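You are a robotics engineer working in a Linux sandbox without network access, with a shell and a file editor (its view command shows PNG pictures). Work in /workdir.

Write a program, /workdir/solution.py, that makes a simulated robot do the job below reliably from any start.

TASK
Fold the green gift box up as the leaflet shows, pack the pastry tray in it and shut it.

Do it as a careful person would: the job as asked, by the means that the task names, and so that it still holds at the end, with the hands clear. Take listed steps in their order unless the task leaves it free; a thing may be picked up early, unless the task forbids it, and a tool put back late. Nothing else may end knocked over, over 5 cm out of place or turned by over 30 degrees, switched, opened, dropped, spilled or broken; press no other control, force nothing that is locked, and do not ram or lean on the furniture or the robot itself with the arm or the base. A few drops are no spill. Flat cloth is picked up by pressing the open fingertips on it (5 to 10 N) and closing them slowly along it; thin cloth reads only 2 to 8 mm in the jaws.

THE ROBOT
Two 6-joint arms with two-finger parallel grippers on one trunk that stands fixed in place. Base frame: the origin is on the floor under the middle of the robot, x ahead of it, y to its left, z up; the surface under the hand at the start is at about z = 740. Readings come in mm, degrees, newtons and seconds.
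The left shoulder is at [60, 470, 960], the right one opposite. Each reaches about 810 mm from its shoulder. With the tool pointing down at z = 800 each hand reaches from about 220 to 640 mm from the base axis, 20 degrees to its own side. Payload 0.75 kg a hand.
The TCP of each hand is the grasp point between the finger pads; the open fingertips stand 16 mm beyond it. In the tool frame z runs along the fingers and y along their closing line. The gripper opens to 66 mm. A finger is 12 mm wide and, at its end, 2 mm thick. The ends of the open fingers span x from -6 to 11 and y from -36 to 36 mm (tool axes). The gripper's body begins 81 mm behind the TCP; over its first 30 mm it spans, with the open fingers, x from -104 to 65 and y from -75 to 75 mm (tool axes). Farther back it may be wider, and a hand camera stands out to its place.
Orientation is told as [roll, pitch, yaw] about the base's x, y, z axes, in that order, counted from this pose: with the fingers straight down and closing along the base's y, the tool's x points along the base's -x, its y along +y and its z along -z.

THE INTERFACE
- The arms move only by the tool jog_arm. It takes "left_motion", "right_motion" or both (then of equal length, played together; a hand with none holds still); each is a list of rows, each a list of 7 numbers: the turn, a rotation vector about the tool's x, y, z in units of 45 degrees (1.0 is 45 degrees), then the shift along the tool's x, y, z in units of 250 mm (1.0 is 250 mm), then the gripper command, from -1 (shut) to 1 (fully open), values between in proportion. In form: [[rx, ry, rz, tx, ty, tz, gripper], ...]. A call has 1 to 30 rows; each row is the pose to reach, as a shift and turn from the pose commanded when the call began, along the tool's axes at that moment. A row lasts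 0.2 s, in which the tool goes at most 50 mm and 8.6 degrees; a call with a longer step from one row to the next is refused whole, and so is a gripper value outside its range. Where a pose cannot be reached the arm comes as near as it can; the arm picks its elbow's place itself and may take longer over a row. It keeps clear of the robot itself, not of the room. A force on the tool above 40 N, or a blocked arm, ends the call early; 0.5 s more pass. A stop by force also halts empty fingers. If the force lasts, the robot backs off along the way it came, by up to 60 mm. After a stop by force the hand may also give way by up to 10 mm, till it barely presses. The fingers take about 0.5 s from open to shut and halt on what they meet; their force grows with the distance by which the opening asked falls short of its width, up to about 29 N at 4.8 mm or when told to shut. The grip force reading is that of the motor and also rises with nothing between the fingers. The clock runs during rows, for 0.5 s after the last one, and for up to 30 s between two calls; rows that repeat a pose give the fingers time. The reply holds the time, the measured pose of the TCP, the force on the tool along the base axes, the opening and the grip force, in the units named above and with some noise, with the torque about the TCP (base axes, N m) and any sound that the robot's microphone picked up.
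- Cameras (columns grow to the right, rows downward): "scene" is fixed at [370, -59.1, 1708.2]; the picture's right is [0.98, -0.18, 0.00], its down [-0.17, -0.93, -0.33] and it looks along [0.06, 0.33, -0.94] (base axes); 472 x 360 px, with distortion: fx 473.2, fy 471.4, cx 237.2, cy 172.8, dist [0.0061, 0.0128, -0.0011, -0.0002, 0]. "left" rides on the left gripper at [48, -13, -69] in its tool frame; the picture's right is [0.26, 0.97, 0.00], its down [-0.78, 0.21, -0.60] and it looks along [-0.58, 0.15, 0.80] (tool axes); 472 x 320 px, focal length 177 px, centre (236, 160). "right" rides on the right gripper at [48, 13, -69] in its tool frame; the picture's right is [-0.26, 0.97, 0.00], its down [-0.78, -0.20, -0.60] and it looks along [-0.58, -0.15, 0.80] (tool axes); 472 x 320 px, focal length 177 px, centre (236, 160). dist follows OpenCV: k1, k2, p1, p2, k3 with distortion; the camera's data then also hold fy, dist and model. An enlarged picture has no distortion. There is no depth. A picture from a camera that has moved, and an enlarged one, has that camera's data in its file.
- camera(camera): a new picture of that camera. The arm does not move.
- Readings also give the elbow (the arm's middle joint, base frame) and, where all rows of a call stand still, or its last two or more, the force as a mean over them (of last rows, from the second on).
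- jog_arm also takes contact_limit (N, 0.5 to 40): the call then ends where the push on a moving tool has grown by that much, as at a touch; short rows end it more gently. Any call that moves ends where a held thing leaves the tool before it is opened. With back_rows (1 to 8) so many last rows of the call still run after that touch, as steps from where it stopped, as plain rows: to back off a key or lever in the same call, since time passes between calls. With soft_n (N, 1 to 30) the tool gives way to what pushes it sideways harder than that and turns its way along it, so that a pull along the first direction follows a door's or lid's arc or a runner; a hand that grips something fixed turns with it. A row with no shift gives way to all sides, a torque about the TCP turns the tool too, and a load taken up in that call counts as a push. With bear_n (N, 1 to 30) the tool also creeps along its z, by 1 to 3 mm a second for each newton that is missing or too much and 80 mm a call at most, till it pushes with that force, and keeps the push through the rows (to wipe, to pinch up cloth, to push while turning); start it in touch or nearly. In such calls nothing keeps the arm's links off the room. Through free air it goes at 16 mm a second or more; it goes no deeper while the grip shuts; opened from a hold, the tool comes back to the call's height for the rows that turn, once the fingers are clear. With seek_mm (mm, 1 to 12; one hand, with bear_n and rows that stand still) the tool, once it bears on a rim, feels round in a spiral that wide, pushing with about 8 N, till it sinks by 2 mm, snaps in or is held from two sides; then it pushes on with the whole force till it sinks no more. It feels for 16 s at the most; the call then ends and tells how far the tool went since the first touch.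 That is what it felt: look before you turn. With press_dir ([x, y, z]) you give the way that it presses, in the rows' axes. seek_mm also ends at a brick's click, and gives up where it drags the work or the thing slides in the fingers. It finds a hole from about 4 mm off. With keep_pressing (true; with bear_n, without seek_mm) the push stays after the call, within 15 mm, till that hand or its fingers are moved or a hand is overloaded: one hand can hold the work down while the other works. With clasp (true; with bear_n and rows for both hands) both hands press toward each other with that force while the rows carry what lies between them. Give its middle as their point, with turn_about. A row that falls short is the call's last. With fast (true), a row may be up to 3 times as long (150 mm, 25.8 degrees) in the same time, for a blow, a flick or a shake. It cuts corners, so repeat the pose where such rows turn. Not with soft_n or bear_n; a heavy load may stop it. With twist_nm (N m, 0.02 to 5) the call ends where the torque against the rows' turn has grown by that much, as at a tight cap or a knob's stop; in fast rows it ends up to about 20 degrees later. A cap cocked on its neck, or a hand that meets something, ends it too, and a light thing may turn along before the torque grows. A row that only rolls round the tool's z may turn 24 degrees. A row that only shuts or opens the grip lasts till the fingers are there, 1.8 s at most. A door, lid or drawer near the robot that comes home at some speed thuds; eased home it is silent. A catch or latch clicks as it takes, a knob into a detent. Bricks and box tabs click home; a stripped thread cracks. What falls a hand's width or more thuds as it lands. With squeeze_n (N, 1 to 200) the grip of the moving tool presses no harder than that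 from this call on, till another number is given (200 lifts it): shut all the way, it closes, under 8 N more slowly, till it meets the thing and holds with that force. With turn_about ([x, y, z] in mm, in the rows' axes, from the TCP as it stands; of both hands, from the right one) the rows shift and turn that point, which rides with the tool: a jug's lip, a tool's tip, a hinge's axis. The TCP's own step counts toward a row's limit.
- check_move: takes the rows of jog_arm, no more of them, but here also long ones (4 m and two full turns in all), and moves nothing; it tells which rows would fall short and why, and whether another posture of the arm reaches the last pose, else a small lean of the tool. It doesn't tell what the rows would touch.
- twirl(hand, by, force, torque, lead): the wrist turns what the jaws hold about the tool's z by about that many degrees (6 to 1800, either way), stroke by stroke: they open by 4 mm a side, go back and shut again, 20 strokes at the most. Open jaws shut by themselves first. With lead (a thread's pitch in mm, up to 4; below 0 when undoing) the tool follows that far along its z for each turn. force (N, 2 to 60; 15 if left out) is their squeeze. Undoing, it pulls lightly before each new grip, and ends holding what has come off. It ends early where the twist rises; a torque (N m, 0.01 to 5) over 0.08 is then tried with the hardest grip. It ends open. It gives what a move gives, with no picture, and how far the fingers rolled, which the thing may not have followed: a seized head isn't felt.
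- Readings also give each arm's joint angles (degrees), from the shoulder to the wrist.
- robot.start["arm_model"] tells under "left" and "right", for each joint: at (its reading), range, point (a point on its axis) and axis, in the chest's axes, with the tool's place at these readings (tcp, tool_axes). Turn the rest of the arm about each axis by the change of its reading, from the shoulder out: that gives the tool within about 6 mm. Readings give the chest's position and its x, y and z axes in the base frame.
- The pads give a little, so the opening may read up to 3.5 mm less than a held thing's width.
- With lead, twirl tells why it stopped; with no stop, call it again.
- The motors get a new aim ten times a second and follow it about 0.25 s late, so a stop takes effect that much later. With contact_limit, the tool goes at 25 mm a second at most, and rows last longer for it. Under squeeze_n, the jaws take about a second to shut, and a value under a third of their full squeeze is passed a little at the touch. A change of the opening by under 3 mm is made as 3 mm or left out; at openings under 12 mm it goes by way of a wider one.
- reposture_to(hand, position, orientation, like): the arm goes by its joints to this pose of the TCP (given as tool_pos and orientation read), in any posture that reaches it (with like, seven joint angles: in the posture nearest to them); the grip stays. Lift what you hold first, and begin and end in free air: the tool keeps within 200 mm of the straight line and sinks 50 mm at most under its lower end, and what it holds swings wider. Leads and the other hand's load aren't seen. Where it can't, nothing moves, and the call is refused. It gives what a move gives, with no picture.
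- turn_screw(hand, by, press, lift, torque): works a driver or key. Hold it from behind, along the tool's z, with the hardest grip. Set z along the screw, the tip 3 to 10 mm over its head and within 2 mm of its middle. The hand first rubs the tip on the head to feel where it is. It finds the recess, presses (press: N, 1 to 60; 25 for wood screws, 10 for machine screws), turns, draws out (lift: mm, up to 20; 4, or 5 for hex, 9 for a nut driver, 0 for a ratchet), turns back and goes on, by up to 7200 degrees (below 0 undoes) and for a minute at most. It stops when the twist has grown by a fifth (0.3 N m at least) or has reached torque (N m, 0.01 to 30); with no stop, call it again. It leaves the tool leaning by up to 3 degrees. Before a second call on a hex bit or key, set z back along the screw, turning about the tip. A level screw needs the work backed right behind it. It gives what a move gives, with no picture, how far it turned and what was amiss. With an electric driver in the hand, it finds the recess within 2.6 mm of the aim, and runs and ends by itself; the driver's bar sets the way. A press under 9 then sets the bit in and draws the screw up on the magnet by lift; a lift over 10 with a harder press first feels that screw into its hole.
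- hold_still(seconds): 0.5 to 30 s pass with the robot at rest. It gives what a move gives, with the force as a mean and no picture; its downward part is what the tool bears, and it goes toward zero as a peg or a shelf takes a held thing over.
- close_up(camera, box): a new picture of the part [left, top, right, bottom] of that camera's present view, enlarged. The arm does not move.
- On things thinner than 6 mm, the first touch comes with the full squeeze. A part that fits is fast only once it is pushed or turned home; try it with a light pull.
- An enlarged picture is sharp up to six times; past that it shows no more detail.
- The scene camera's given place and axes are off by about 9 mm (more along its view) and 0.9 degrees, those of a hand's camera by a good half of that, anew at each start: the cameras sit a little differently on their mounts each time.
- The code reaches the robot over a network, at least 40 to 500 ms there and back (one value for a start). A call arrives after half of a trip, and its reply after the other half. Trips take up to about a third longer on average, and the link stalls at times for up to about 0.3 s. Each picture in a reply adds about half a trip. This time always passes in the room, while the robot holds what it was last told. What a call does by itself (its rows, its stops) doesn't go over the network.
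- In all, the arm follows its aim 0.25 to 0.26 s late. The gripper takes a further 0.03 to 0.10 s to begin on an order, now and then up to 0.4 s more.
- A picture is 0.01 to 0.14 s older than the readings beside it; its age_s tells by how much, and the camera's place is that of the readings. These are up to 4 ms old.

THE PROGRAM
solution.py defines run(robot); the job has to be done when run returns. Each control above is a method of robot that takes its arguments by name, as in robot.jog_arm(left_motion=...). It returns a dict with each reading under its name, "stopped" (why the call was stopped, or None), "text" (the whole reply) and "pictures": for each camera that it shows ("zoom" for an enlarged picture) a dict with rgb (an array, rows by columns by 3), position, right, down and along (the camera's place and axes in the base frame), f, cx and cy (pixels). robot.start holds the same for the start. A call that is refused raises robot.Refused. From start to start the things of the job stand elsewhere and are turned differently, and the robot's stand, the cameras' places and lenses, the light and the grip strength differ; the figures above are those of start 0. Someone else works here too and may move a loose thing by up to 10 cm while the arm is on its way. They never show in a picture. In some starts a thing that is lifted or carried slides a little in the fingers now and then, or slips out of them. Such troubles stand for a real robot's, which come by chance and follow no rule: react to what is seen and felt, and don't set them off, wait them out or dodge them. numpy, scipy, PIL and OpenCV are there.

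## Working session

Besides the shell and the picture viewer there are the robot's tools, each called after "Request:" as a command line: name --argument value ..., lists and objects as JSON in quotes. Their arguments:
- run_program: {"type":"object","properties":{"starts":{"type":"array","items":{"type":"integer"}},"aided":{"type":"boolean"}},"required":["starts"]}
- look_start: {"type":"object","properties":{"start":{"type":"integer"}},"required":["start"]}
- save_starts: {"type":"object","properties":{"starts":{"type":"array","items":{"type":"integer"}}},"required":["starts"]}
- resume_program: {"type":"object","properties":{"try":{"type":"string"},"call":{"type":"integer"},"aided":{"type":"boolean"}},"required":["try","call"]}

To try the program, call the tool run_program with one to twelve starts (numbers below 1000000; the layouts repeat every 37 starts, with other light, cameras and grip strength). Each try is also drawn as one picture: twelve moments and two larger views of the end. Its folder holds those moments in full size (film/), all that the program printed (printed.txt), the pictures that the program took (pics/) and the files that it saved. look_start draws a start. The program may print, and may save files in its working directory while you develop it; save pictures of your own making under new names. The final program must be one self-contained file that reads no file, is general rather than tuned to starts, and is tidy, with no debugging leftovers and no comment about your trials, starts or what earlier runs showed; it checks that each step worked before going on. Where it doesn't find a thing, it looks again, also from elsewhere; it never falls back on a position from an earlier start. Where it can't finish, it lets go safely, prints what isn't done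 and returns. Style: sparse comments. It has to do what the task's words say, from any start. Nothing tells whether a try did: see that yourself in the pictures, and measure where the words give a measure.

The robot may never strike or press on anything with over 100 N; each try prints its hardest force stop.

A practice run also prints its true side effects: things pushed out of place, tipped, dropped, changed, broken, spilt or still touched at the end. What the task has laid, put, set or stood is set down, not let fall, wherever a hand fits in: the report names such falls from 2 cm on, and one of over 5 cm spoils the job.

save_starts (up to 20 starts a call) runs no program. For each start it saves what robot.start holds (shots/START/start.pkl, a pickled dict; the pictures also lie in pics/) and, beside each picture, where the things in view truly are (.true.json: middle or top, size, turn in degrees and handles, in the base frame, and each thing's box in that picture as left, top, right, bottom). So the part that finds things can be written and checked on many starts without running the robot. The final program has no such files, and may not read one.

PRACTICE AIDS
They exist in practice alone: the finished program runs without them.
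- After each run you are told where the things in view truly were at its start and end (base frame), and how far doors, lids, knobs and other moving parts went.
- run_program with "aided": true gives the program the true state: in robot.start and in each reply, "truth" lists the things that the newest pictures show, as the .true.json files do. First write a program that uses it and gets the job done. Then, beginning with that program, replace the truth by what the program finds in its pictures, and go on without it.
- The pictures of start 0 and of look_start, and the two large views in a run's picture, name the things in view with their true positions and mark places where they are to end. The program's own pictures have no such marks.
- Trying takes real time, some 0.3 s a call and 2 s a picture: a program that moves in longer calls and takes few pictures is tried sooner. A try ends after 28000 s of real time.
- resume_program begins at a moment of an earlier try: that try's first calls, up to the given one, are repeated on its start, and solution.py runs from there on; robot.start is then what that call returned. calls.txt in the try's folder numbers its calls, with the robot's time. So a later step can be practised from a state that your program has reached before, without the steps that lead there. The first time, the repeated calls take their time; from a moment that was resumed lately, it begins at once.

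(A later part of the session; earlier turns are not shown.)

```bash
cd /workdir && ls && wc -l src/*.py && cat src/tray.py && cat src/job.py
```

```text
__pycache__
an1.py
an2.py
an3.py
an4.py
cal1.py
cal2.py
d1.py
d2.py
d3.py
d4.py
d5.py
d6.py
d7.py
dry.py
f1.py
f2.py
geo.py
lg
lib.py
mk.sh
mont.py
outl.py
pics
rect.py
replay.py
res.py
runs
shots
sm
solution.py
src
src_045
src_046
start0
t1.py
t2.py
t3.py
t4.py
t5.py
t6.py
t7.py
t8.py
t9.py
top.py
v
   207 src/arm.py
   127 src/arm_old.py
    74 src/dbg.py
     2 src/e.py
    21 src/e2.py
    28 src/e3.py
    35 src/e4.py
   127 src/eyes.py
    39 src/fing.py
   177 src/fold1.py
   151 src/fold2.py
   137 src/fold3.py
    23 src/fold9.py
   294 src/job.py
    79 src/kin.py
    97 src/model.py
   143 src/see.py
     1 src/state.py
    47 src/tray.py
  1809 total
TRAY = np.array([130.0, 55.0, 28.0])


def tray_pattern(yaw, cell):
    """The tray from above: five pale crescents on a dark ground, with some table round it."""
    steps = np.arange(-round(76 / cell), round(76 / cell) + 1) * cell
    a, b, _ = (np.dstack([*np.meshgrid(steps, steps, indexing='ij'), 0 * np.outer(steps, steps)]) @ turn(UP, yaw)).transpose(2, 0, 1)
    soft = lambda depth: np.clip(0.5 + depth / max(cell, 2.5), 0, 1)
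    dark = soft(64 - np.abs(a)) * soft(26.5 - np.abs(b))
    for middle in 23.2 * np.arange(-2, 3):
        dark -= soft(7.5 - 0.007 * b ** 2 - np.abs(a - middle - 8.5 + 0.017 * b ** 2)) * soft(23.5 - np.abs(b))
    mask = ((np.abs(a) < 72) & (np.abs(b) < 35)).astype(np.float32)
    return (mask * (cv2.GaussianBlur(dark, (0, 0), 10 / cell) - dark)).astype(np.float32), mask


def match_tray(view, low, high, yaws, cell, height):
    x, y = np.meshgrid(*(np.arange(a - 78, b + 78, cell) for a, b in zip(low, high)), indexing='ij')
    pixels = view.project(np.dstack([x, y, np.full_like(x, height)]))
    blur = 0.35 * cell * view.f[0] / np.linalg.norm(view.p - [x.mean(), y.mean(), height])
    shade = np.log(view.sample(cv2.GaussianBlur(view.light, (0, 0), blur), pixels) + 15).astype(np.float32)
    known = view.holds(pixels, 0) & (view.sample(view.green, pixels) < 0.1)
    known &= shade > np.log(0.22 * np.percentile(view.light, 85) + 15)
    known = cv2.erode(known.astype(np.float32), np.ones((3, 3)))
    smooth = lambda image: cv2.GaussianBlur(image, (0, 0), 10 / cell)
    shade = (shade - smooth(shade * known) / (smooth(known) + 1e-4)) * known
    best = 0, None
    for yaw in yaws:
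        pattern, mask = tray_pattern(yaw, cell)
        total = lambda image, shape: cv2.matchTemplate(image, shape, cv2.TM_CCORR)
        n, s, p = total(known, mask) + 1e-3, total(shade, mask), total(known, pattern)
        score = (total(shade, pattern) - s * p / n) / np.sqrt(
            (np.abs(total(shade ** 2, mask) - s * s / n) + 0.002 * n) * (np.abs(total(known, pattern ** 2) - p * p / n) + 1))
        score *= np.sqrt(np.clip(n / mask.sum(), 0, 1))
        i, j = np.unravel_index(score.argmax(), score.shape)
        if score[i, j] > best[0]:
            best = score[i, j], np.array([x[i + len(mask) // 2, 0], y[0, j + len(mask) // 2], yaw])
    return best


def find_tray(view, low, high, height=TABLE + 14):
    """Middle and heading of the tray within these x and y bounds, or None."""
    score, place = match_tray(view, low, high, range(0, 360, 10), 3.0, height)
    if score < 0.3:
        return None
    score, place = match_tray(view, place[:2] - 5, place[:2] + 5, place[2] + np.arange(-8, 8.1, 1), 1.0, height)
    out('   tray', place, score)
    return place if score > 0.45 else None
FREE = np.zeros(3)
X, Y = np.eye(3)[:2]
NEAREST = 272
TRAY_STAND = np.array([480.0, -330.0, 90.0])


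def point(x, y, height):
    return np.array([x, y, TABLE + height])


def overhang(R, way=UP):
    """How far the corners of the shut fingertips stand out from their middle along a direction."""
    return 5.1 * abs(R[:, 0] @ way) + 2 * abs(R[:, 1] @ way)


class Table:
    """Finding the box, keeping track of it and moving it about."""

    def __init__(self, robot):
        self.robot, self.rig = robot, Rig(robot)
        self.left, self.right = self.rig.left, self.rig.right
        self.eyes = Eyes(self.rig)
        self.box, self.tray, self.loose, self.clicked, self.retries = Box(350, 100, 0), None, [], [], 0

    def rest_pose(self, arm):
        return point(330, 430 * arm.side, 230), DOWN

    def withdraw(self, *arms, height=130):
        self.rig.travel({arm: (*self.rest_pose(arm), OPEN) for arm in arms}, height)
        for arm in arms:
            if arm.adrift:
                self.rig.place(arm, *self.rest_pose(arm))

    def let_go(self):
        """Open the hands, draw them back along the fingers and take them to their rests."""
        self.rig.carrying = False
        for arm in self.right, self.left:
            with suppress(Failed, self.robot.Refused):
                tip, R = arm.pose()
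                self.rig.move({arm: [(tip, R, OPEN if arm.width > 1.5 else None, FREE)]}, rest=2, squeeze_n=200)
                if tip[2] < TABLE + 200:
                    self.rig.move({arm: [(tip + 80 * unit(UP - 3 * R[:, 2]),)]}, speed=70)
        for arm in self.right, self.left:
            try:
                self.withdraw(arm, height=200)
            except (Failed, self.robot.Refused):
                self.rig.place(arm, *self.rest_pose(arm))

    def face_box(self, x, y, height, roll):
        """Point both open hands at the box from this place of the wrists."""
        goals = {}
        for arm, share, lift in product((self.left, self.right), (1, 0.75, 0.5, 0), (0, 50)):
            wrist = point(x, y * arm.side, height + lift)
            back = unit(wrist - self.box.at(30, 0, 0) - 90 * arm.side * Y)
            tip, R = wrist - 216 * back, hand_axes(back, turn(UP, -share * roll * arm.side) @ Y)
            if arm not in goals and all(arm.posture(np.r_[tip[:2], z], R) is not None for z in (tip[2], max(tip[2], TABLE + 100))):
                goals[arm] = tip, R, OPEN
        if goals:
            self.rig.travel(goals, rest=2)

    def locate(self):
        """Find the box anew with the scene camera."""
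        turns = np.arange(-180, 180, 5) if self.box.state['lid'] < 30 else np.arange(-60, 60, 5)
        place = find_box(self.eyes.scene(), self.box, self.box.state['yaw'] + turns)
        if place is None:
            raise Failed('the box is not in sight')
        self.box.put([*place[:2], (place[2] + 90) % 360 - 90])
        self.box.fit([self.eyes.scene(self.box.corners())], drift=20)
        say(self, 'located')

    def look(self, arms, names=(), spread=8, scans=()):
        """Refit the box's place and these angles to new pictures."""
        views = [self.eyes.hand(arm) for arm in arms] + [self.eyes.scene(self.box.corners())]
        keep_views(self, views, names, spread, scans)
        if scans:
            self.box.fit(views)
        for _ in range(2 if scans else 1):
            for group in scans:
                self.box.scan(views, group)
            count = self.box.fit(views, names, spread)
        if agreement(views, self.box.frames()) < 0.7:
            count = self.box.fit(views, sum(self.loose, []), 4)
        say(self, 'look %d %.2f' % (count, agreement(views, self.box.frames())))
        if count < 50 or agreement(views, self.box.frames()) < 0.55:
            raise Failed('the box is not as it was expected')

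    def inspect(self):
        """Find the box and the angles of the creases that have been worked on, from above and from both sides."""
        self.locate()
        if self.loose:
            self.face_box(360, 430, 340, 90)
            groups = [names for names in self.loose if not ('ear' in names[0] and self.box.hidden(names[0]))]
            self.look([self.left, self.right], sum(groups, []), 5, groups)

    def loosen(self, *groups):
        self.loose += [names for names in groups if names not in self.loose]

    def approach(self, goals, height):
        """Bring the hands over their goals, see that the box is still there, and go down."""
        self.rig.travel({arm: (np.r_[tip[:2], max(tip[2], TABLE + height)], R, grip) for arm, (tip, R, grip) in goals.items()}, height, 1)
        before = self.box.at(0, 0, 0)
        self.look(goals)
        self.rig.move({arm: [(goal[0] + self.box.at(0, 0, 0) - before,)] for arm, goal in goals.items()})

    def survey(self, stations):
        """Calibrate on the flat blank, looking at it from these stations."""
        for station in stations:
            self.face_box(*station)
            self.eyes.survey(self.box, [self.left, self.right])
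            say(self, 'survey')
            out('     n', len(self.eyes.sightings), len(self.eyes.fingers), 'misfit', np.abs(self.eyes.misfit).max())

    def look_round(self):
        for arm in self.left, self.right:
            self.rig.place(arm, *self.rest_pose(arm))
        self.locate()
        self.survey([(400, 250, 340, 0), (270, 290, 270, 75)])
        xs = self.box.corners()[:, 0]
        self.middle = np.clip((xs.min() + xs.max()) / 2 - 30, 345, 372)
        self.far = max(xs.max() - 4, self.middle + 208)

    def near(self, goal, gap, angle):
        off = self.box.place() - goal
        return np.hypot(*off[:2]) < gap and abs(off[2]) < angle

    def pressing(self, arm, spots, path):
        """Fingertip poses that follow the first of these spots which the arm can reach all along the blank's path."""
        for spot in spots:
            tips = [point(x, y, CARD) + turn(UP, yaw) @ [*spot, 0] for x, y, yaw in path]
            for lean in 10, 20, 30, 38:
                R = hand_axes(leaning((80 + lean) * arm.side, lean), Y)
                if min(tip[0] for tip in tips) > NEAREST and all(
                        arm.posture(tip, R) is not None for tip in [tips[0] + 60 * UP, *tips[::3], tips[-1] + 50 * UP]):
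                    return [(tip + overhang(R) * UP, R) for tip in tips]
        return None

    def slide(self, goal, spots):
        """Press a fingertip of each given hand on the blank and slide it, clear of the far limit."""
        start = self.box.place()
        corners = (self.box.corners() - self.box.at(0, 0, 0)) @ self.box.axes()
        depth = lambda yaw: (corners @ turn(UP, yaw)[0]).max()
        path = np.linspace(start, goal, 6 + int(abs(goal[2] - start[2]) / 5))
        path[1:, 0] = [min(x, self.far - depth(yaw)) for x, _, yaw in path[1:]]
        paths = {arm: self.pressing(arm, choices, path) for arm, choices in spots.items()}
        if None in paths.values():
            return False
        self.approach({arm: (path[0][0] + 15 * UP, path[0][1], 0) for arm, path in paths.items()}, 60)
        self.rig.move({arm: [path[0], (None, None, None, -9 * UP)] for arm, path in paths.items()}, speed=40)
        self.rig.move({arm: path[1:] for arm, path in paths.items()}, speed=80, rest=1)
        say(self, 'slid', *paths)
        self.rig.move({arm: [(None, None, None, FREE), (path[-1][0] + 50 * UP,)] for arm, path in paths.items()})
        self.withdraw(*paths)
        return True

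    def slide_blank(self, goal):
        x, y, yaw = self.box.place()
        pair = {self.left: [(150, 100), (170, 40), (78, 108), (0, 120), (100, 0)],
                self.right: [(0, -170), (0, -120), (-78, -108), (-75, 0), (78, -108)]}
        strokes = np.clip(goal[2] + 3 - yaw, [-125, -70, -35], [125, 70, 35])
        if abs(y) > 70 or not any(self.slide([*goal[:2], yaw + stroke], pair) for stroke in strokes):
            self.slide([*goal[:2], yaw], {self.left if y > -40 else self.right: [(u, 0) for u in (30, 80, 140, -70)]})

    def slide_box(self, goal):
        """Take the box by its front wall and slide it as far toward the goal as a hand reaches."""
        places, options = np.linspace(self.box.place(), goal, 10), []
        for lean, (arm, across), sign in product((0, 0.35, 0.7), ((self.right, 45), (self.left, -45)), (1, -1)):
            path = []
            for x, y, yaw in places:
                u, v, _ = turn(UP, yaw).T
                tip, R = point(x, y, 36) - 53 * u + across * v, hand_axes(UP + lean * np.sign(across) * v, sign * u)
                postures = [arm.posture(tip + height * UP, R) for height in (0, 65)]
                if any(q is None or abs(q[5]) > 2.6 for q in postures):
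                    break
                path.append((tip, R))
            options.append((arm, path))
        arm, path = max(options, key=lambda option: len(option[1]))
        if len(path) < 3:
            raise Failed('the box is out of reach')
        self.approach({arm: (path[0][0] + 35 * UP, path[0][1], 32)}, 100)
        self.rig.move({arm: [path[0], (None, None, 0)]}, speed=80, rest=2)
        self.rig.move({arm: path[1:]}, speed=80, spin=30, rest=1)
        say(self, 'turned', arm)
        self.rig.move({arm: [(None, None, 32), (None, None, None, None, 0.3), (path[-1][0] + 60 * UP,)]})
        self.box.put(places[len(path) - 1])
        self.withdraw(arm)

    def bring_box(self, goal):
        for attempt in range(10):
            slack = 0.6 if self.retries and not attempt else 1 if attempt < 4 else 1.4
            if self.near(goal, 20 * slack, 7 * slack):
                return
            (self.slide_box if self.box.state['front'] > 60 else self.slide_blank)(goal)
            self.locate()
        raise Failed('the box could not be brought between the hands')

    def lay_out(self):
        """Slide the blank between the arms, its front to the right one, and calibrate there."""
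        self.locate()
        self.bring_box([self.middle, 0, 90])
        self.survey([(330, 200, 300, 90), (420, 230, 270, 10), (290, 260, 230, 120)])


class Carrying(Table):
    """Finding the tray and carrying it with the right hand."""

    def tray_grip(self, place):
        """The most upright tool axes with which the hand can take the tray there, clear of the robot's body."""
        arm, tip = self.right, point(*place[:2], 9)
        toward = np.degrees(np.arctan2(*(arm.shoulder - tip)[1::-1]))
        for lean in range(0, 41, 4):
            options = []
            for sign in 1, -1:
                R = hand_axes(leaning(toward, lean) + np.interp(tip[0], [210, 295], [0.45, 0]) * X, sign * turn(UP, place[2]) @ Y)
                postures = [arm.posture(tip + 20 * R[:, 0] * (h > 0) + h * UP, R) for h in (0, 110)]
                if all(q is not None for q in postures):
                    options.append((abs(postures[0][5]) + 9 * (tip[0] + 104 * -R[0, 0] < 200), R))
            if options:
                return min(options, key=lambda option: option[0])[1]
        raise Failed('the tray is out of reach')

    def search_tray(self):
        bounds = [180, -520], [700, 250]
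        self.tray = find_tray(self.eyes.scene(), *bounds)
        for x, y in (400, -330), (480, -200), (330, -200):
            if self.tray is None:
                self.rig.travel({self.right: (point(x, y, 200), DOWN, OPEN)}, 200, 2)
                self.tray = find_tray(self.eyes.hand(self.right), *bounds)
        if self.tray is None:
            raise Failed('the tray is not in sight')

    def see_tray(self):
        """Bring the open hand over the tray and find it with that hand's camera."""
        arm = self.right
        for _ in range(5):
            R = self.tray_grip(self.tray)
            self.rig.travel({arm: (point(*self.tray[:2], 119) + 20 * R[:, 0], R, OPEN)}, rest=2)
            place = find_tray(self.eyes.hand(arm), self.tray[:2] - 110, self.tray[:2] + 110)
            if place is None:
                self.withdraw(arm)
                self.search_tray()
                continue
            moved, self.tray = place - self.tray, place
            if np.hypot(*moved[:2]) < 20 and abs(np.sin(np.radians(moved[2]))) < 0.2:
                return
        raise Failed('the tray could not be seen closely')

    def pick_tray(self):
        """Lift the tray a little, and tell how high over its foot the fingertips hold it."""
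        arm = self.right
        self.see_tray()
        R = self.tray_grip(self.tray)
        tip = point(*self.tray[:2], max(15, 8 + 27 * abs(R[2, 1])))
        self.rig.move({arm: [(tip - 55 * R[:, 2], R), (tip - 26 * R[:, 2],)]}, rest=1)
        place = find_tray(self.eyes.hand(arm), tip[:2] - 20, tip[:2] + 20)
        if place is None or np.hypot(*(place - tip)[:2]) > 8:
            raise Failed('the tray is no longer under the hand')
        self.rig.move({arm: [(tip,)]}, speed=60, rest=1)
        say(self, 'at tray', arm)
        if arm.pose()[0][2] > tip[2] + 7:
            raise Failed('the fingers did not get round the tray')
        arm.grip = 0
        self.rig.move({arm: [(tip,)]}, rest=5, squeeze_n=6)
        say(self, 'gripped', arm)
        if not 47 < arm.width < 60:
            raise Failed('the tray is not between the fingers')
        height, self.rig.carrying = arm.pose()[0][2] - TABLE, True
        self.rig.move({arm: [(tip + 18 * UP,)]}, speed=50)
        return height

    def put_tray(self, tip, opening):
        arm = self.right
        self.rig.move({arm: [(tip - 2 * UP,)]}, speed=40, rest=2)
        say(self, 'set down', arm)
        self.rig.carrying = False
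        self.rig.move({arm: [(None, None, opening)]}, rest=2, squeeze_n=200)
        self.rig.move({arm: [(tip + 70 * UP,)]}, speed=80)

    def clear_tray(self):
        """Stand the tray beside the room that the folding needs."""
        arm = self.right
        self.withdraw(self.left, arm)
        self.search_tray()
        if self.tray[0] > 450 and self.tray[1] < -310:
            return
        tip = point(*TRAY_STAND[:2], self.pick_tray())
        spin = (TRAY_STAND[2] - self.tray[2] + 90) % 180 - 90
        tracks = []
        for angle in spin, spin - np.copysign(180, spin):
            goals = [(arm.aim()[0] * (1 - k) + k * (tip + 18 * UP), turn(UP, k * angle) @ arm.aim()[1]) for k in (0.5, 1)]
            tracks.append(arm.track(goals, 120, 35))
        self.rig.play({arm: max(tracks, key=arm.leeway)})
        self.put_tray(tip, OPEN)
        self.tray = TRAY_STAND.copy()
        self.withdraw(arm)
```

```bash
cd /workdir && cat src/arm.py
```

```text
TABLE = 740.0
UP = np.array([0.0, 0.0, 1.0])
TIP = np.array([3.3, 0.0, 16.4])
OPEN = 66.0
PLAY = np.radians([0.22, 0.58, 0.52, 0.2, 0.15, 0.35])
STIFFNESS = np.array([70, 260, 230, 78, 37, 10.0])
REACH = 592
BODY = np.array([[x, y * k, z] for k in (1, -1) for x, y, z in [(35, 75, -97), (-35, 75, -97), (62, 20, -85), (-107, 25, -116)]])


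class Failed(Exception):
    pass


def hand_axes(back, across):
    """Tool axes from the direction toward the wrist and the rough direction of the tool's y."""
    z = -unit(back)
    y = unit(across - np.dot(across, z) * z)
    return np.array([np.cross(y, z), y, z]).T


def leaning(azimuth, degrees):
    a, b = np.radians([azimuth, degrees])
    return np.array([np.cos(a) * np.sin(b), np.sin(a) * np.sin(b), np.cos(b)])


class Arm:
    """One arm in calibrated coordinates, with feed-forward for its sag and joint friction."""

    def __init__(self, name, start):
        self.name, self.side = name, SIDES[name]
        self.chain = Chain(start['arm_model'][name], np.array(start['chest position']))
        self.shoulder = self.chain.points[1]
        self.errors = np.zeros(15)
        self.grip = min(start[name + '_gripper_width'], OPEN)
        self.read(start)
        self.resync()

    def read(self, reply):
        self.told = np.array(reply[self.name + '_tool_pos'], float), from_rpy(reply[self.name + '_orientation'])
        self.q = self.chain.solve(*self.told, np.radians(reply[self.name + '_joint angles'])[JOINTS])
        self.width = reply[self.name + '_gripper_width']
        self.force = np.array(reply[self.name + '_wrist_force'], float)

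    def resync(self):
        self.want, self.way, self.push = self.q.copy(), np.zeros(6), np.zeros(3)
        self.cmd = self.chain.pose(self.q + 0.8 * self.sag(self.q))
        self.adrift = True

    def pose(self, q=None, errors=None):
        """True fingertip centre and tool axes at the joint readings q."""
        errors = self.errors if errors is None else errors
        p, R = self.chain.pose((self.q if q is None else q) + np.radians(errors[:6]))
        return p + R @ TIP + errors[6:9], R

    def mount(self, errors=None):
        errors = self.errors if errors is None else errors
        return MOUNT[self.name][0] + errors[9:12], rot(np.radians(errors[12:])) @ MOUNT[self.name][1]

    def eye(self, q=None, errors=None):
        (tip, R), (p, axes) = self.pose(q, errors), self.mount(errors)
        return tip + R @ (p - TIP), R @ axes

    def aim(self):
        return self.pose(self.want)

    def solve(self, tip, R, near):
        bias = np.radians(self.errors[:6])
        return self.chain.solve(tip - R @ TIP - self.errors[6:9], R, near + bias) - bias

    def posture(self, tip, R):
        """Joint angles for a pose with the elbow up and the wrist bent down, or None."""
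        arm = tip - 216 * R[:, 2] - self.shoulder
        if not 215 < np.linalg.norm(arm) < REACH:
            return None
        q = np.array([self.chain.axes[0, 2] * np.arctan2(arm[1], arm[0]), 0, 1.7, 0, 0, 0])
        for _ in range(12):
            _, _, points, axes = self.chain.links(q)
            J = np.cross(axes[1:3], points[4] - points[1:3]).T
            q[1:3] += np.clip(np.linalg.lstsq(J, self.shoulder + arm - points[4], rcond=None)[0], -0.4, 0.4)
        _, tool, _, axes = self.chain.links(q)
        frame = np.array([np.cross(axes[4], axes[3]), axes[4], axes[3]]).T
        q[3:] = Rotation.from_matrix(frame.T @ R @ tool.T @ frame).as_euler('ZYZ') * [1, 1, np.sign(axes[5] @ axes[3])]
        q = self.solve(tip, R, q)
        fits = (q > self.chain.range[:, 0] + 0.08).all() and (q < self.chain.range[:, 1] - 0.08).all()
        return q if fits and q[4] > 0.25 and np.linalg.norm(self.pose(q)[0] - tip) < 0.5 else None

    def sag(self, q):
        tcp, tool, points, axes = self.chain.links(q)
        lever = lambda j, x: np.cross(axes[j], x - points[j])[2] / 1000
        hand = tcp - 100 * tool[:, 2]
        return np.radians([0, 1.0 * lever(1, hand) + 3.2 * lever(1, points[2]), 2.4 * lever(2, hand),
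                           2.0 * lever(3, hand), 2.0 * lever(4, hand), 0])

    def command(self, q):
        self.way = np.clip(self.way + (q - self.want) / np.radians(0.15), -1, 1)
        self.want = q
        tcp, tool, points, axes = self.chain.links(q)
        strain = np.cross(axes, tcp + tool @ TIP - points) @ self.push / 1000 / STIFFNESS
        return self.chain.pose(q + self.sag(q) + self.way * PLAY + strain)

    def rows(self, track, shares):
        """Rows for jog_arm at these shares of a track."""
        (p0, R0), rows = self.cmd, []
        for share in shares:
            row = np.array([np.interp(share * track[-1, 0], track[:, 0], column) for column in track.T])
            self.grip, self.push = row[7], row[8:]
            (p, R), (p1, R1) = self.cmd, self.command(row[1:7])
            shift, spun = p1 - p, rotvec(R.T @ R1)
            k = 1 / max(1, np.linalg.norm(shift) / 49.5, np.degrees(np.linalg.norm(spun)) / 8.5)
            self.cmd = p, R = p + k * shift, R @ rot(k * spun)
            rows.append(np.r_[rotvec(R0.T @ R) / (np.pi / 4), R0.T @ (p - p0) / 250,
                              np.clip(2 * self.grip / OPEN - 1, -1, 1)].tolist())
        return rows

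    def track(self, goals, speed, spin, row=None):
        """Rows of time, joint angles, opening and push, straight through goals of (tip, axes, opening, push, time)."""
        rows = [np.r_[0, self.want, self.grip, self.push] if row is None else row]
        tip, R = self.pose(rows[0][1:7])
        for goal in goals:
            old = tip, R, rows[-1][7], rows[-1][8:], 1e-3
            tip1, R1, grip, push, least = (a if b is None else b for a, b in zip(old, (*goal, None, None, None, None)))
            shift, spun, extras = np.subtract(tip1, tip), rotvec(R.T @ R1), rows[-1][7:]
            change = np.r_[grip, push] - extras
            time = max(np.linalg.norm(shift) / speed, np.degrees(np.linalg.norm(spun)) / spin,
                       abs(change[0]) / 100, np.linalg.norm(change[1:]) / 15, least)
            count = int(np.ceil(time / 0.1))
            for k in np.arange(1, count + 1) / count:
                q = self.solve(tip + k * shift, R @ rot(k * spun), rows[-1][1:7])
                rows.append(np.r_[rows[-1][0] + time / count, q, extras + k * change])
            tip, R = np.array(tip1, float), R1
        return np.array(rows)

    def leeway(self, track):
        """How far a track keeps from the ends of the wrist's joints and from a straight wrist."""
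        q = track[:, 4:7]
        return min((q - self.chain.range[3:, 0]).min(), (self.chain.range[3:, 1] - q).min(), 3 * (q[:, 1].min() - 0.15))

    def swing(self, tip, R, grip, height):
        """Like track: up to a clear height, over by the joints, and down to the pose."""
        start, above = self.aim()[0], np.r_[tip[:2], max(tip[2], height)]
        goal = self.posture(above, R)
        if goal is None:
            raise Failed(f'the {self.name} hand cannot reach {np.round(tip)}')
        rows = list(self.track([(np.r_[start[:2], max(start[2], height)], None, None, np.zeros(3))], 150, 40))
        first, last = rows[-1][1:], np.r_[goal, self.grip if grip is None else grip, 0, 0, 0]
        floor = min(max(start[2], height), above[2])
        for k in np.linspace(0, 1, 25)[1:]:
            row = first + k * (last - first)
            (p, A), (p0, A0) = self.pose(row[:6]), self.pose(rows[-1][1:7])
            if p[2] < floor:
                p = np.r_[p[:2], floor]
                row[:6] = self.solve(p, A, row[:6])
            time = max(np.linalg.norm(p - p0) / 210, np.degrees(np.linalg.norm(rotvec(A0.T @ A))) / 39,
                       np.degrees(np.abs(row[:6] - rows[-1][1:7]).max()) / 70, 1e-3)
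            rows.append(np.r_[rows[-1][0] + time, row])
        return np.vstack([rows, self.track([(tip,)], 130, 40, rows[-1])[1:]])


class Rig:
    """Both arms and the calls that move them."""

    def __init__(self, robot):
        self.robot = robot
        self.arms = {name: Arm(name, robot.start) for name in SIDES}
        self.left, self.right = self.arms.values()
        self.reply, self.carrying, self.clicks = robot.start, False, 0

    def take(self, reply):
        self.reply = reply
        self.clicks += len(re.findall(r'heard:.*click', reply['text']))
        for arm in self.arms.values():
            arm.read(reply)
        TRACE(self)
        return reply

    def place(self, arm, tip, R):
        q = arm.posture(tip, R)
        p, axes = arm.chain.pose(q + arm.sag(q))
        like = np.degrees(np.insert(q, 2, 0)).tolist()
        self.take(self.robot.reposture_to(hand=arm.name, position=p.tolist(), orientation=to_rpy(axes).tolist(), like=like))
        arm.cmd, arm.want, arm.way, arm.push = (p, axes), q, np.zeros(6), np.zeros(3)
        arm.adrift = False

    def move(self, paths, speed=120, spin=38, rest=0, **options):
        self.play({arm: arm.track(goals, speed, spin) for arm, goals in paths.items()}, rest, **options)

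    def travel(self, goals, height=100, rest=0):
        self.play({arm: arm.swing(*(*goal, None)[:3], TABLE + height) for arm, goal in goals.items()}, rest)

    def play(self, tracks, rest=0, **options):
        """Send the tracks, stretched to end together. Card that only comes off a finger does not end them."""
        count = max(1, int(np.ceil(max(track[-1, 0] for track in tracks.values()) / 0.2)))
        shares = np.minimum(np.arange(1, count + rest + 1) / count, 1)
        while len(shares):
            done = int(np.ceil(len(shares) / np.ceil(len(shares) / 30)))
            motions = {arm.name + '_motion': arm.rows(track, shares[:done]) for arm, track in tracks.items()}
            reply = self.take(self.robot.jog_arm(**motions, **options))
            trouble = reply['stopped'] or ('a pose was out of reach' if 'out of reach' in reply['text'] else None)
            if trouble:
                for arm in self.arms.values() if reply['stopped'] else tracks:
                    arm.resync()
                row = re.search(r'row (\d+).*held thing left', trouble)
                if not row or self.carrying:
                    raise Failed(trouble)
                done = max(1, int(row[1]) - 1)
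            shares = shares[done:]
```

```bash
cd /workdir && cat src/fold1.py src/fold2.py
```

```text
WALL, LID, TUCK = 55.0, 99.7, 48.7
LID_NEAR = [378, 0, 180]


class Crease:
    """A crease: a point on it, the way in which its panel lies when flat and the way in which it folds."""

    def __init__(self, origin, out, up):
        self.origin, self.out, self.up = origin, out, up

    def along(self, angle):
        return np.cos(np.radians(angle)) * self.out + np.sin(np.radians(angle)) * self.up

    def at(self, radius, angle, under=0.0):
        return self.origin + radius * self.along(angle) - under * self.along(angle + 90)

    def angle_of(self, place, under=0.0):
        out, up = np.array([self.out, self.up]) @ (place - self.origin)
        return (np.degrees(np.arctan2(up, out) + under / np.hypot(out, up)) + 90) % 360 - 90

    def hand(self, lean):
        """Tool axes that lean outward and close across a level crease."""
        return hand_axes(self.along(90 - lean), self.along(-lean) * np.sign(self.out[1]))

    def finger(self, place, lean, width=OPEN):
        """The goal that brings the inner edge of the outer fingertip to the place."""
        return place - width / 2 * self.along(-lean), self.hand(lean), width


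class Walls(Carrying):
    """Raising the front and back walls. Card springs back, so each is folded far past its place."""

    def crease(self, name, across=0):
        """The crease of that panel, this far along it from the box's middle line."""
        parent, at, axis, _ = PANELS[name]
        R, t = self.box.frames()[parent]
        return Crease(t + R @ (at + across * np.abs(axis)), R @ np.cross(UP, axis), R[:, 2])

    def demand(self, name, least):
        if self.box.state[name] < least:
            raise Failed(f'the {name} panel stands at only {self.box.state[name]:.0f} degrees')

    def hold(self, holder, spot, R, worker, goal, height):
        """Press the holder's fingertips on a spot of the box while the worker takes its place."""
        self.approach({holder: (self.box.at(*spot) + 15 * UP, R, 0), worker: goal}, height)
        self.rig.move({holder: [(self.box.at(*spot) + overhang(R) * UP,), (None, None, None, -14 * UP)]}, speed=40)
        say(self, 'holding', holder)
        if abs(holder.pose()[0][2] - holder.aim()[0][2]) > 7:
            raise Failed('the holding hand is not on the box')

    def unhold(self, holder, aside=0):
        tip, R = holder.aim()
        tip = tip - 70 * R[:, 2]
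        self.rig.move({holder: [(None, None, None, FREE), (tip,), (tip + aside * holder.side * Y,)]})

    def pry(self, worker, crease, length, angle=38, heft=3):
        """Slide a finger along the table against the flat panel's edge, lift the edge by friction and let go."""
        edge = lambda a, gap=0: crease.finger(crease.at(length + gap, a, 0.9), 10)
        force = lambda a, lift: -(8 + min(self.retries, 3)) * crease.along(a) + lift * crease.along(a + 90)
        self.rig.move({worker: [edge(8, 8)]})
        self.rig.move({worker: [edge(0, 6), (None, None, None, -10 * UP), (*edge(0), force(0, -3), 0.8)]}, speed=30)
        say(self, 'bearing', worker)
        length -= 1 + 1.3 * np.clip((worker.aim()[0] - worker.pose()[0]) @ crease.out, -3, 6)
        self.rig.move({worker: [(*edge(0), force(0, -3), 0.3), (*edge(0), force(0, 0), 0.3), (*edge(3), force(3, heft / 3), 0.6)]
                       + [(*edge(a), force(a, heft)) for a in np.linspace(10, angle, 4)]}, speed=80, rest=1)
        say(self, 'pried', worker)
        self.rig.move({worker: [(*edge(angle - 10, 18), FREE)]})

    def overbend(self, arm, goal, angle_of, target):
        """Fold on till the hand's place tells the target angle, and wait there for the crease to set."""
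        aim = target
        for _ in range(4):
            self.rig.move({arm: [goal(aim)]}, speed=30, rest=3)
            short = target - angle_of()
            if short < 1.5:
                break
            aim = min(aim + short, aim + 6, target + 12)
        self.rig.take(self.robot.hold_still(seconds=4))
        say(self, 'held %.0f %.0f' % (aim, angle_of()), arm)

    def raise_front(self):
        worker, holder = self.right, self.left
        ears = [side + ' front ear' for side in SIDES]
        self.loosen(['front'], *([ear] for ear in ears))
        if self.box.state['front'] > 83:
            return
        self.bring_box([self.middle, 0, 90])
        crease = self.crease('front', -28)
        self.hold(holder, (16, -28, CARD), crease.hand(-33), worker, crease.finger(crease.at(75, 0) + 25 * UP, 10), 90)
        crease = self.crease('front', -28)
        if self.box.state['front'] < 7:
            self.pry(worker, crease, WALL)
            self.box.state['front'] = 12
        self.rig.move({worker: [(crease.at(75, 25), crease.hand(40), 0)]}, rest=1)
        self.look([worker, holder], ['front'])
        self.demand('front', 6)
        crease = self.crease('front', -28)
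        goal = lambda a: (crease.at(np.interp(a, [20, 70], [52, 44]), a, 3.3), None, None,
                          np.interp(a, [0, 20, 130, 150], [1, 3, 5, 10]) * crease.along(a + 90))
        self.rig.move({worker: [(crease.at(64, 0) + UP, crease.hand(40)), (crease.at(52, 0),)]}, speed=40)
        self.rig.move({worker: [goal(a) for a in np.linspace(8, 135, 9)]}, speed=60)
        self.box.state.update(dict.fromkeys(ears, -26), front=88)
        self.overbend(worker, goal, lambda: crease.angle_of(worker.pose()[0], 3.3), 153)
        self.rig.move({worker: [goal(130), goal(110), (goal(85)[0], None, None, FREE), (crease.at(110, 45),)]}, speed=80, rest=1)
        self.look([worker, holder], ['front'] + ears, 10, [[ear] for ear in ears])
        self.demand('front', 82)
        self.unhold(holder)

    def raise_back(self):
        worker, holder = self.left, self.right
        self.loosen(['back', 'lid'], ['lid', 'tuck'], *([side + ' back ear'] for side in SIDES))
        if self.box.state['back'] > 82 and self.box.state['lid'] < -25:
            return
        self.bring_box([self.middle, 0, 90])
        state = self.box.state
        if state['back'] < 8 and state['lid'] < 8:
            self.lift_tuck()
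            self.curl_lid()
        else:
            back, lid = self.crease('back'), state['back'] + state['lid']
            tip = back.at(WALL, state['back']) + 170 * back.along(lid)
            self.hold(holder, (-11, 0, CARD), back.hand(-22), worker, (tip, back.hand(min(90 - lid, 55)), OPEN), 200)
        self.look([worker, holder], ['back', 'lid', 'tuck'])
        self.demand('back', 8)
        self.fold_back()

    def lift_tuck(self):
        worker, holder = self.left, self.right
        crease = self.crease('tuck')
        if self.box.state['tuck'] < 7:
            self.hold(holder, (146, 0, CARD), hand_axes(leaning(-112, 40), Y), worker, crease.finger(crease.at(60, 0) + 25 * UP, 10), 75)
            self.pry(worker, self.crease('tuck'), TUCK)
            self.box.state['tuck'] = 12
            self.rig.move({worker: [crease.finger(crease.at(70, 25), 50, 40)]}, rest=1)
            self.unhold(holder)
        self.hold(holder, (-11, 0, CARD), crease.hand(-22), worker, crease.finger(crease.at(70, 25), 50, 40), 50)
        self.look([worker], ['tuck'])
        self.demand('tuck', 6)

    def curl_lid(self):
        """Pinch the tuck and swing it up, so that the lid stays clear of the table."""
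        worker = self.left
        back, tuck = self.crease('back'), self.crease('tuck')
        on_tuck = lambda wall, lid, flap, depth: back.at(WALL, wall) + LID * back.along(lid) + (TUCK - depth) * back.along(flap)
        self.rig.move({worker: [tuck.finger(tuck.at(TUCK + 9, 0) + UP, 50, 40), tuck.finger(tuck.at(TUCK - 6, 0) + UP / 2, 50, 40)]}, speed=40)
        self.rig.move({worker: [back.finger(on_tuck(*pose) - 2 * UP, 50, 40) for pose in [(0, 0, 14, 8), (4, 10, 26, 14), (9, 24, 40, 22)]]
                       + [(on_tuck(9, 24, 40, 22), None, 0)]}, speed=60, rest=2)
        say(self, 'tuck pinched', worker)
        goal = lambda wall, lid, flap: (on_tuck(wall, lid, flap, 22), back.hand(90 - flap))
        self.rig.move({worker: [goal(22, 42, 48), goal(40, 66, 62), goal(60, 90, 75)]}, speed=100, rest=6)
        self.rig.move({worker: [goal(42, 66, 60), goal(22, 38, 42), (None, None, OPEN)]}, speed=100, rest=2)
        self.box.state.update({'back': 22, 'lid': 14, 'tuck': 6})

    def fold_back(self):
        """Pinch the lid and push it along, which folds the back wall over and bends the lid back."""
        worker, holder = self.left, self.right
        back = self.crease('back')
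        on_lid = lambda wall, lid, depth: back.at(WALL, wall) + depth * back.along(lid)
        wall0, lid0 = min(self.box.state['back'], 89), self.box.state['back'] + self.box.state['lid']
        self.rig.move({worker: [(on_lid(wall0, lid0, 84), back.hand(90 - lid0)), (None, None, None, None, 0.4), (None, None, 0)]}, speed=80, rest=2)
        say(self, 'pinched', worker)

        def goal(wall):
            lid = np.interp(wall, [wall0, 90, 155], [lid0, 55, 71])
            return on_lid(wall, lid, 84), back.hand(90 - lid), 0, -np.interp(wall, [23, 70, 130, 150], [1, 5, 5, 10]) * back.along(lid)

        self.rig.move({worker: [goal(a) for a in np.linspace(wall0, 128, 8)[1:]]}, speed=50)
        ears = [side + ' back ear' for side in SIDES]
        self.box.state.update(dict.fromkeys(ears, -34), back=88, lid=-38)
        self.unhold(holder, 70)
        self.rig.move({worker: [goal(140)]}, speed=40)
        self.overbend(worker, goal, lambda: back.angle_of(worker.pose()[0] + 84 * worker.pose()[1][:, 2]), 160)
        self.rig.move({worker: [goal(130), goal(110), (on_lid(96, 78, 84), back.hand(12), 0, FREE)]}, speed=60, rest=3)
        self.rig.move({worker: [(on_lid(90, 60, 84), back.hand(30)), (None, None, 40), (on_lid(90, 60, 175),)]}, speed=90, rest=1)
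        self.look([worker, holder], ['front', 'back', 'lid', 'tuck'] + ears, 10, [[ear] for ear in ears])
        self.demand('back', 79)
        self.withdraw(worker, holder, height=200)
class Sides(Walls):
    """Folding in the ears and rolling the side walls over them, with the lid toward the robot."""

    def crew(self, side):
        """The hand that works on this side of the box, and the one that holds the box."""
        return (self.right, self.left) if side == 'left' else (self.left, self.right)

    def outward(self, side):
        return SIDES[side] * self.box.axes()[:, 1]

    def ear_goal(self, side, wall, angle):
        crease = self.crease(f'{side} {wall} ear', 68.5 if wall == 'back' else -68.5)
        out, forth = (0.45, 0.22) if wall == 'front' else (0.58, 0.45)
        back = UP + np.interp(angle, [20, 110], [1, out]) * self.outward(side) + np.interp(angle, [70, 130], [0, forth]) * crease.up
        R, push = hand_axes(back, Y), crease.along(angle + 90)
        tip = crease.at(38, angle, CARD / 2 + overhang(R, push))
        return point(*tip[:2], np.interp(angle, [60, 150], [18, 10])), R, 0, 1.3 * push * (angle > -10)

    def fold_ears(self, side):
        worker, holder = self.crew(side)
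        self.bring_box(LID_NEAR)
        walls = [wall for wall in ('front', 'back') if self.box.state[f'{side} {wall} ear'] < 65]
        for wall in walls:
            name = f'{side} {wall} ear'
            start = lambda: self.ear_goal(side, wall, min(self.box.state[name], 0) - 20)[:2]
            behind = lambda: start()[0] - 28 * self.crease(name).up
            outside = behind() + 45 * self.outward(side) + 15 * UP, start()[1], 0
            if wall == walls[0]:
                self.hold(holder, (-12, -40 * SIDES[side], CARD), self.crease(side + ' outer').hand(-20), worker, outside, 85)
            self.rig.move({worker: [outside, (behind(),), start()]}, speed=90)
            self.rig.move({worker: [self.ear_goal(side, wall, a) for a in (0, 20, 40, 60, 80, 100, 120, 135, 148)]}, speed=60, rest=15)
            say(self, 'swept', worker)
            tip, R = self.ear_goal(side, wall, 60)[:2]
            self.rig.move({worker: [self.ear_goal(side, wall, a) for a in (130, 110, 90)]
                           + [(tip, R, 0, FREE), (tip + 45 * self.outward(side) + 20 * UP,)]}, speed=80)
            self.box.state[name] = 85
        ears = [side + ' front ear', side + ' back ear']
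        self.look([worker, holder], ['front', 'back', 'lid'] + ears, scans=[[ear] for ear in ears])
        for ear in ears:
            self.demand(ear, 65)
        if walls:
            self.unhold(holder)

    def square_walls(self, side):
        """Bear on both ears and draw them together, which sets the front and back walls upright."""
        worker = self.crew(side)[0]
        u = self.box.axes()[:, 0]
        R = hand_axes(UP + self.outward(side), u * SIDES[side])
        tip, outside = self.box.at(0, 70 * SIDES[side], 51), self.box.at(0, 130 * SIDES[side], 75)
        self.rig.move({worker: [(outside, R, OPEN), (tip + 20 * UP,)]})
        self.rig.move({worker: [(tip,), (None, None, None, -6 * UP), (None, None, 38, None, 1.2)]}, speed=50, rest=5)
        say(self, 'squared', worker)
        self.rig.move({worker: [(tip + 20 * UP, None, None, FREE), (outside,)]})

    def lock_side(self, side):
        worker, holder = self.crew(side)
        self.loosen([side + ' outer', side + ' top'])
        self.bring_box(LID_NEAR)
        clicks = self.rig.clicks
        if not (self.box.standing(side) and side in self.clicked):
            self.clicked = [other for other in self.clicked if other != side]
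            self.lift_side(side)
            self.roll_over(side)
            self.seat_tab(side)
        self.press_rim(side)
        if self.rig.clicks > clicks:
            self.clicked.append(side)
        self.withdraw(worker, holder)
        self.look([], ['front', 'back', 'lid'], scans=[[side + ' outer', side + ' top']])
        self.demand(side + ' outer', 90)
        if side not in self.clicked and self.retries < 2:
            raise Failed(f'the {side} wall did not click home')

    def check_sides(self):
        self.inspect()
        for side in SIDES:
            if not self.box.standing(side):
                self.lock_side(side)
                raise Failed(f'the {side} wall had sprung open')

    def lift_side(self, side):
        """Hold the box and raise the side panels' edge enough for a finger to get under it."""
        worker, holder = self.crew(side)
        outer = self.crease(side + ' outer', -18)
        ready = outer.finger(outer.at(125, 0) + 40 * UP, 10)
        self.hold(holder, (-12, -28 * SIDES[side], CARD), outer.hand(-20), worker, ready, 85)
        if self.box.state[side + ' outer'] < 10:
            if min(self.box.state['front'], self.box.state['back']) < 86:
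                self.square_walls(side)
                self.rig.move({worker: [ready]})
            if self.box.state[side + ' top'] < 4:
                top = self.crease(side + ' top', -18)
                top.origin += 3.4 * top.out
                self.pry(worker, top, 56.1, 55, 1)
                self.box.state[side + ' top'] = 8
        outer = self.crease(side + ' outer')
        self.rig.move({worker: [(outer.at(135, 0) + 25 * UP, outer.hand(50), 0)]}, rest=1)
        self.look([worker], ['front', 'back', side + ' top'], 5)
        self.demand(side + ' top', 3.5)

    def roll_over(self, side):
        """Scoop the side panels up, fold them between the fingers and pinch the tabs over the base."""
        worker, holder = self.crew(side)
        outer = self.crease(side + ' outer')

        def goal(wall, fold, radius, lean=None, width=None):
            inner = outer.at(55.1, wall) + 6.8 * outer.along(wall + fold / 2) + radius * outer.along(wall + fold)
            inner -= CARD / 2 * outer.along(wall + fold + 90)
            if lean is None:
                gap = outer.at(55.1 - radius, wall, CARD / 2) - inner
                lean, width = -np.degrees(np.arctan2(gap @ UP, gap @ outer.out)), np.linalg.norm(gap)
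            tip = inner + (width / 2 + 2 * (fold < 80)) * outer.along(-lean)
            return tip, outer.hand(lean), width, -np.interp(fold, [90, 130], [0, 4]) * UP

        self.rig.move({worker: [(outer.at(124, 0) + UP,), (outer.at(107, 0) + UP / 2,)]}, speed=40)
        stages = [(0, 18, 45, 50, 0), (12, 25, 38, 50, 0), (30, 35, 33, 52, 25), (50, 50, 34, 55, 48), (65, 70, 35, 55, 58),
                  (80, 90, 35, 52, 58), (90, 110, 37), (90, 130, 42), (90, 148, 47)]
        self.rig.move({worker: [goal(*stage) for stage in stages]}, speed=50)
        say(self, 'rolled', worker)
        self.unhold(holder, 30)
        self.rig.move({worker: [goal(90, 160, 47), (outer.at(11, 90, -3.4), outer.hand(-4), 0, -6 * UP)]}, speed=30, rest=4)
        say(self, 'pinched', worker)
        if worker.width > 13:
            self.rig.move({worker: [(None, None, None, -18 * UP)]}, rest=5)
            say(self, 'pinched down', worker)

    def seat_tab(self, side):
        """Stroke the pinched wall down with a light grip, so that its tabs stay at their slots."""
        worker, holder = self.crew(side)
        outer = self.crease(side + ' outer')
        self.rig.move({worker: [(worker.pose()[0], outer.hand(-7), None, -6 * UP)]}, rest=2, squeeze_n=7)
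        self.rig.move({worker: [(None, None, None, -22 * UP)]}, rest=2)
        say(self, 'borne', worker)
        tip = worker.pose()[0]
        self.rig.move({worker: [(tip, None, None, -6 * UP), (None, None, 20, FREE), (None, None, None, None, 0.4),
                                (point(*tip[:2], 14),), (None, None, OPEN)]}, speed=40, rest=2, squeeze_n=200)
        tip = point(*(tip + 12 * outer.out)[:2], 24)
        self.rig.move({worker: [(tip, outer.hand(0)), (tip + 58 * UP,)]}, speed=80, rest=1)
        self.box.state.update({f'{side} {name}': 90 for name in ('outer', 'top', 'front ear', 'back ear')})

    def press_rim(self, side):
        """Press the rolled wall's top down, which sinks the tabs into their slots."""
        worker, holder = self.crew(side)
        rim, R = lambda: self.box.at(0, 84.5 * SIDES[side], 57), self.crease(side + ' outer').hand(0)
        self.rig.travel({worker: (rim() + 12 * self.outward(side) + 25 * UP, R, OPEN)}, 80, 1)
        self.look([worker, holder], ['front', 'back', 'lid'], scans=[[side + ' outer', side + ' top']])
        self.demand(side + ' outer', 90)
        self.rig.move({worker: [(rim() + 12 * UP, None, 0)]}, rest=1)
        self.rig.move({worker: [(rim(),)] + 2 * [(None, None, None, -19 * UP), (None, None, None, -4 * UP)]}, speed=40)
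        say(self, 'pressed', worker)
        self.rig.move({worker: [(None, None, None, FREE), (rim() + 30 * UP,)]})
```

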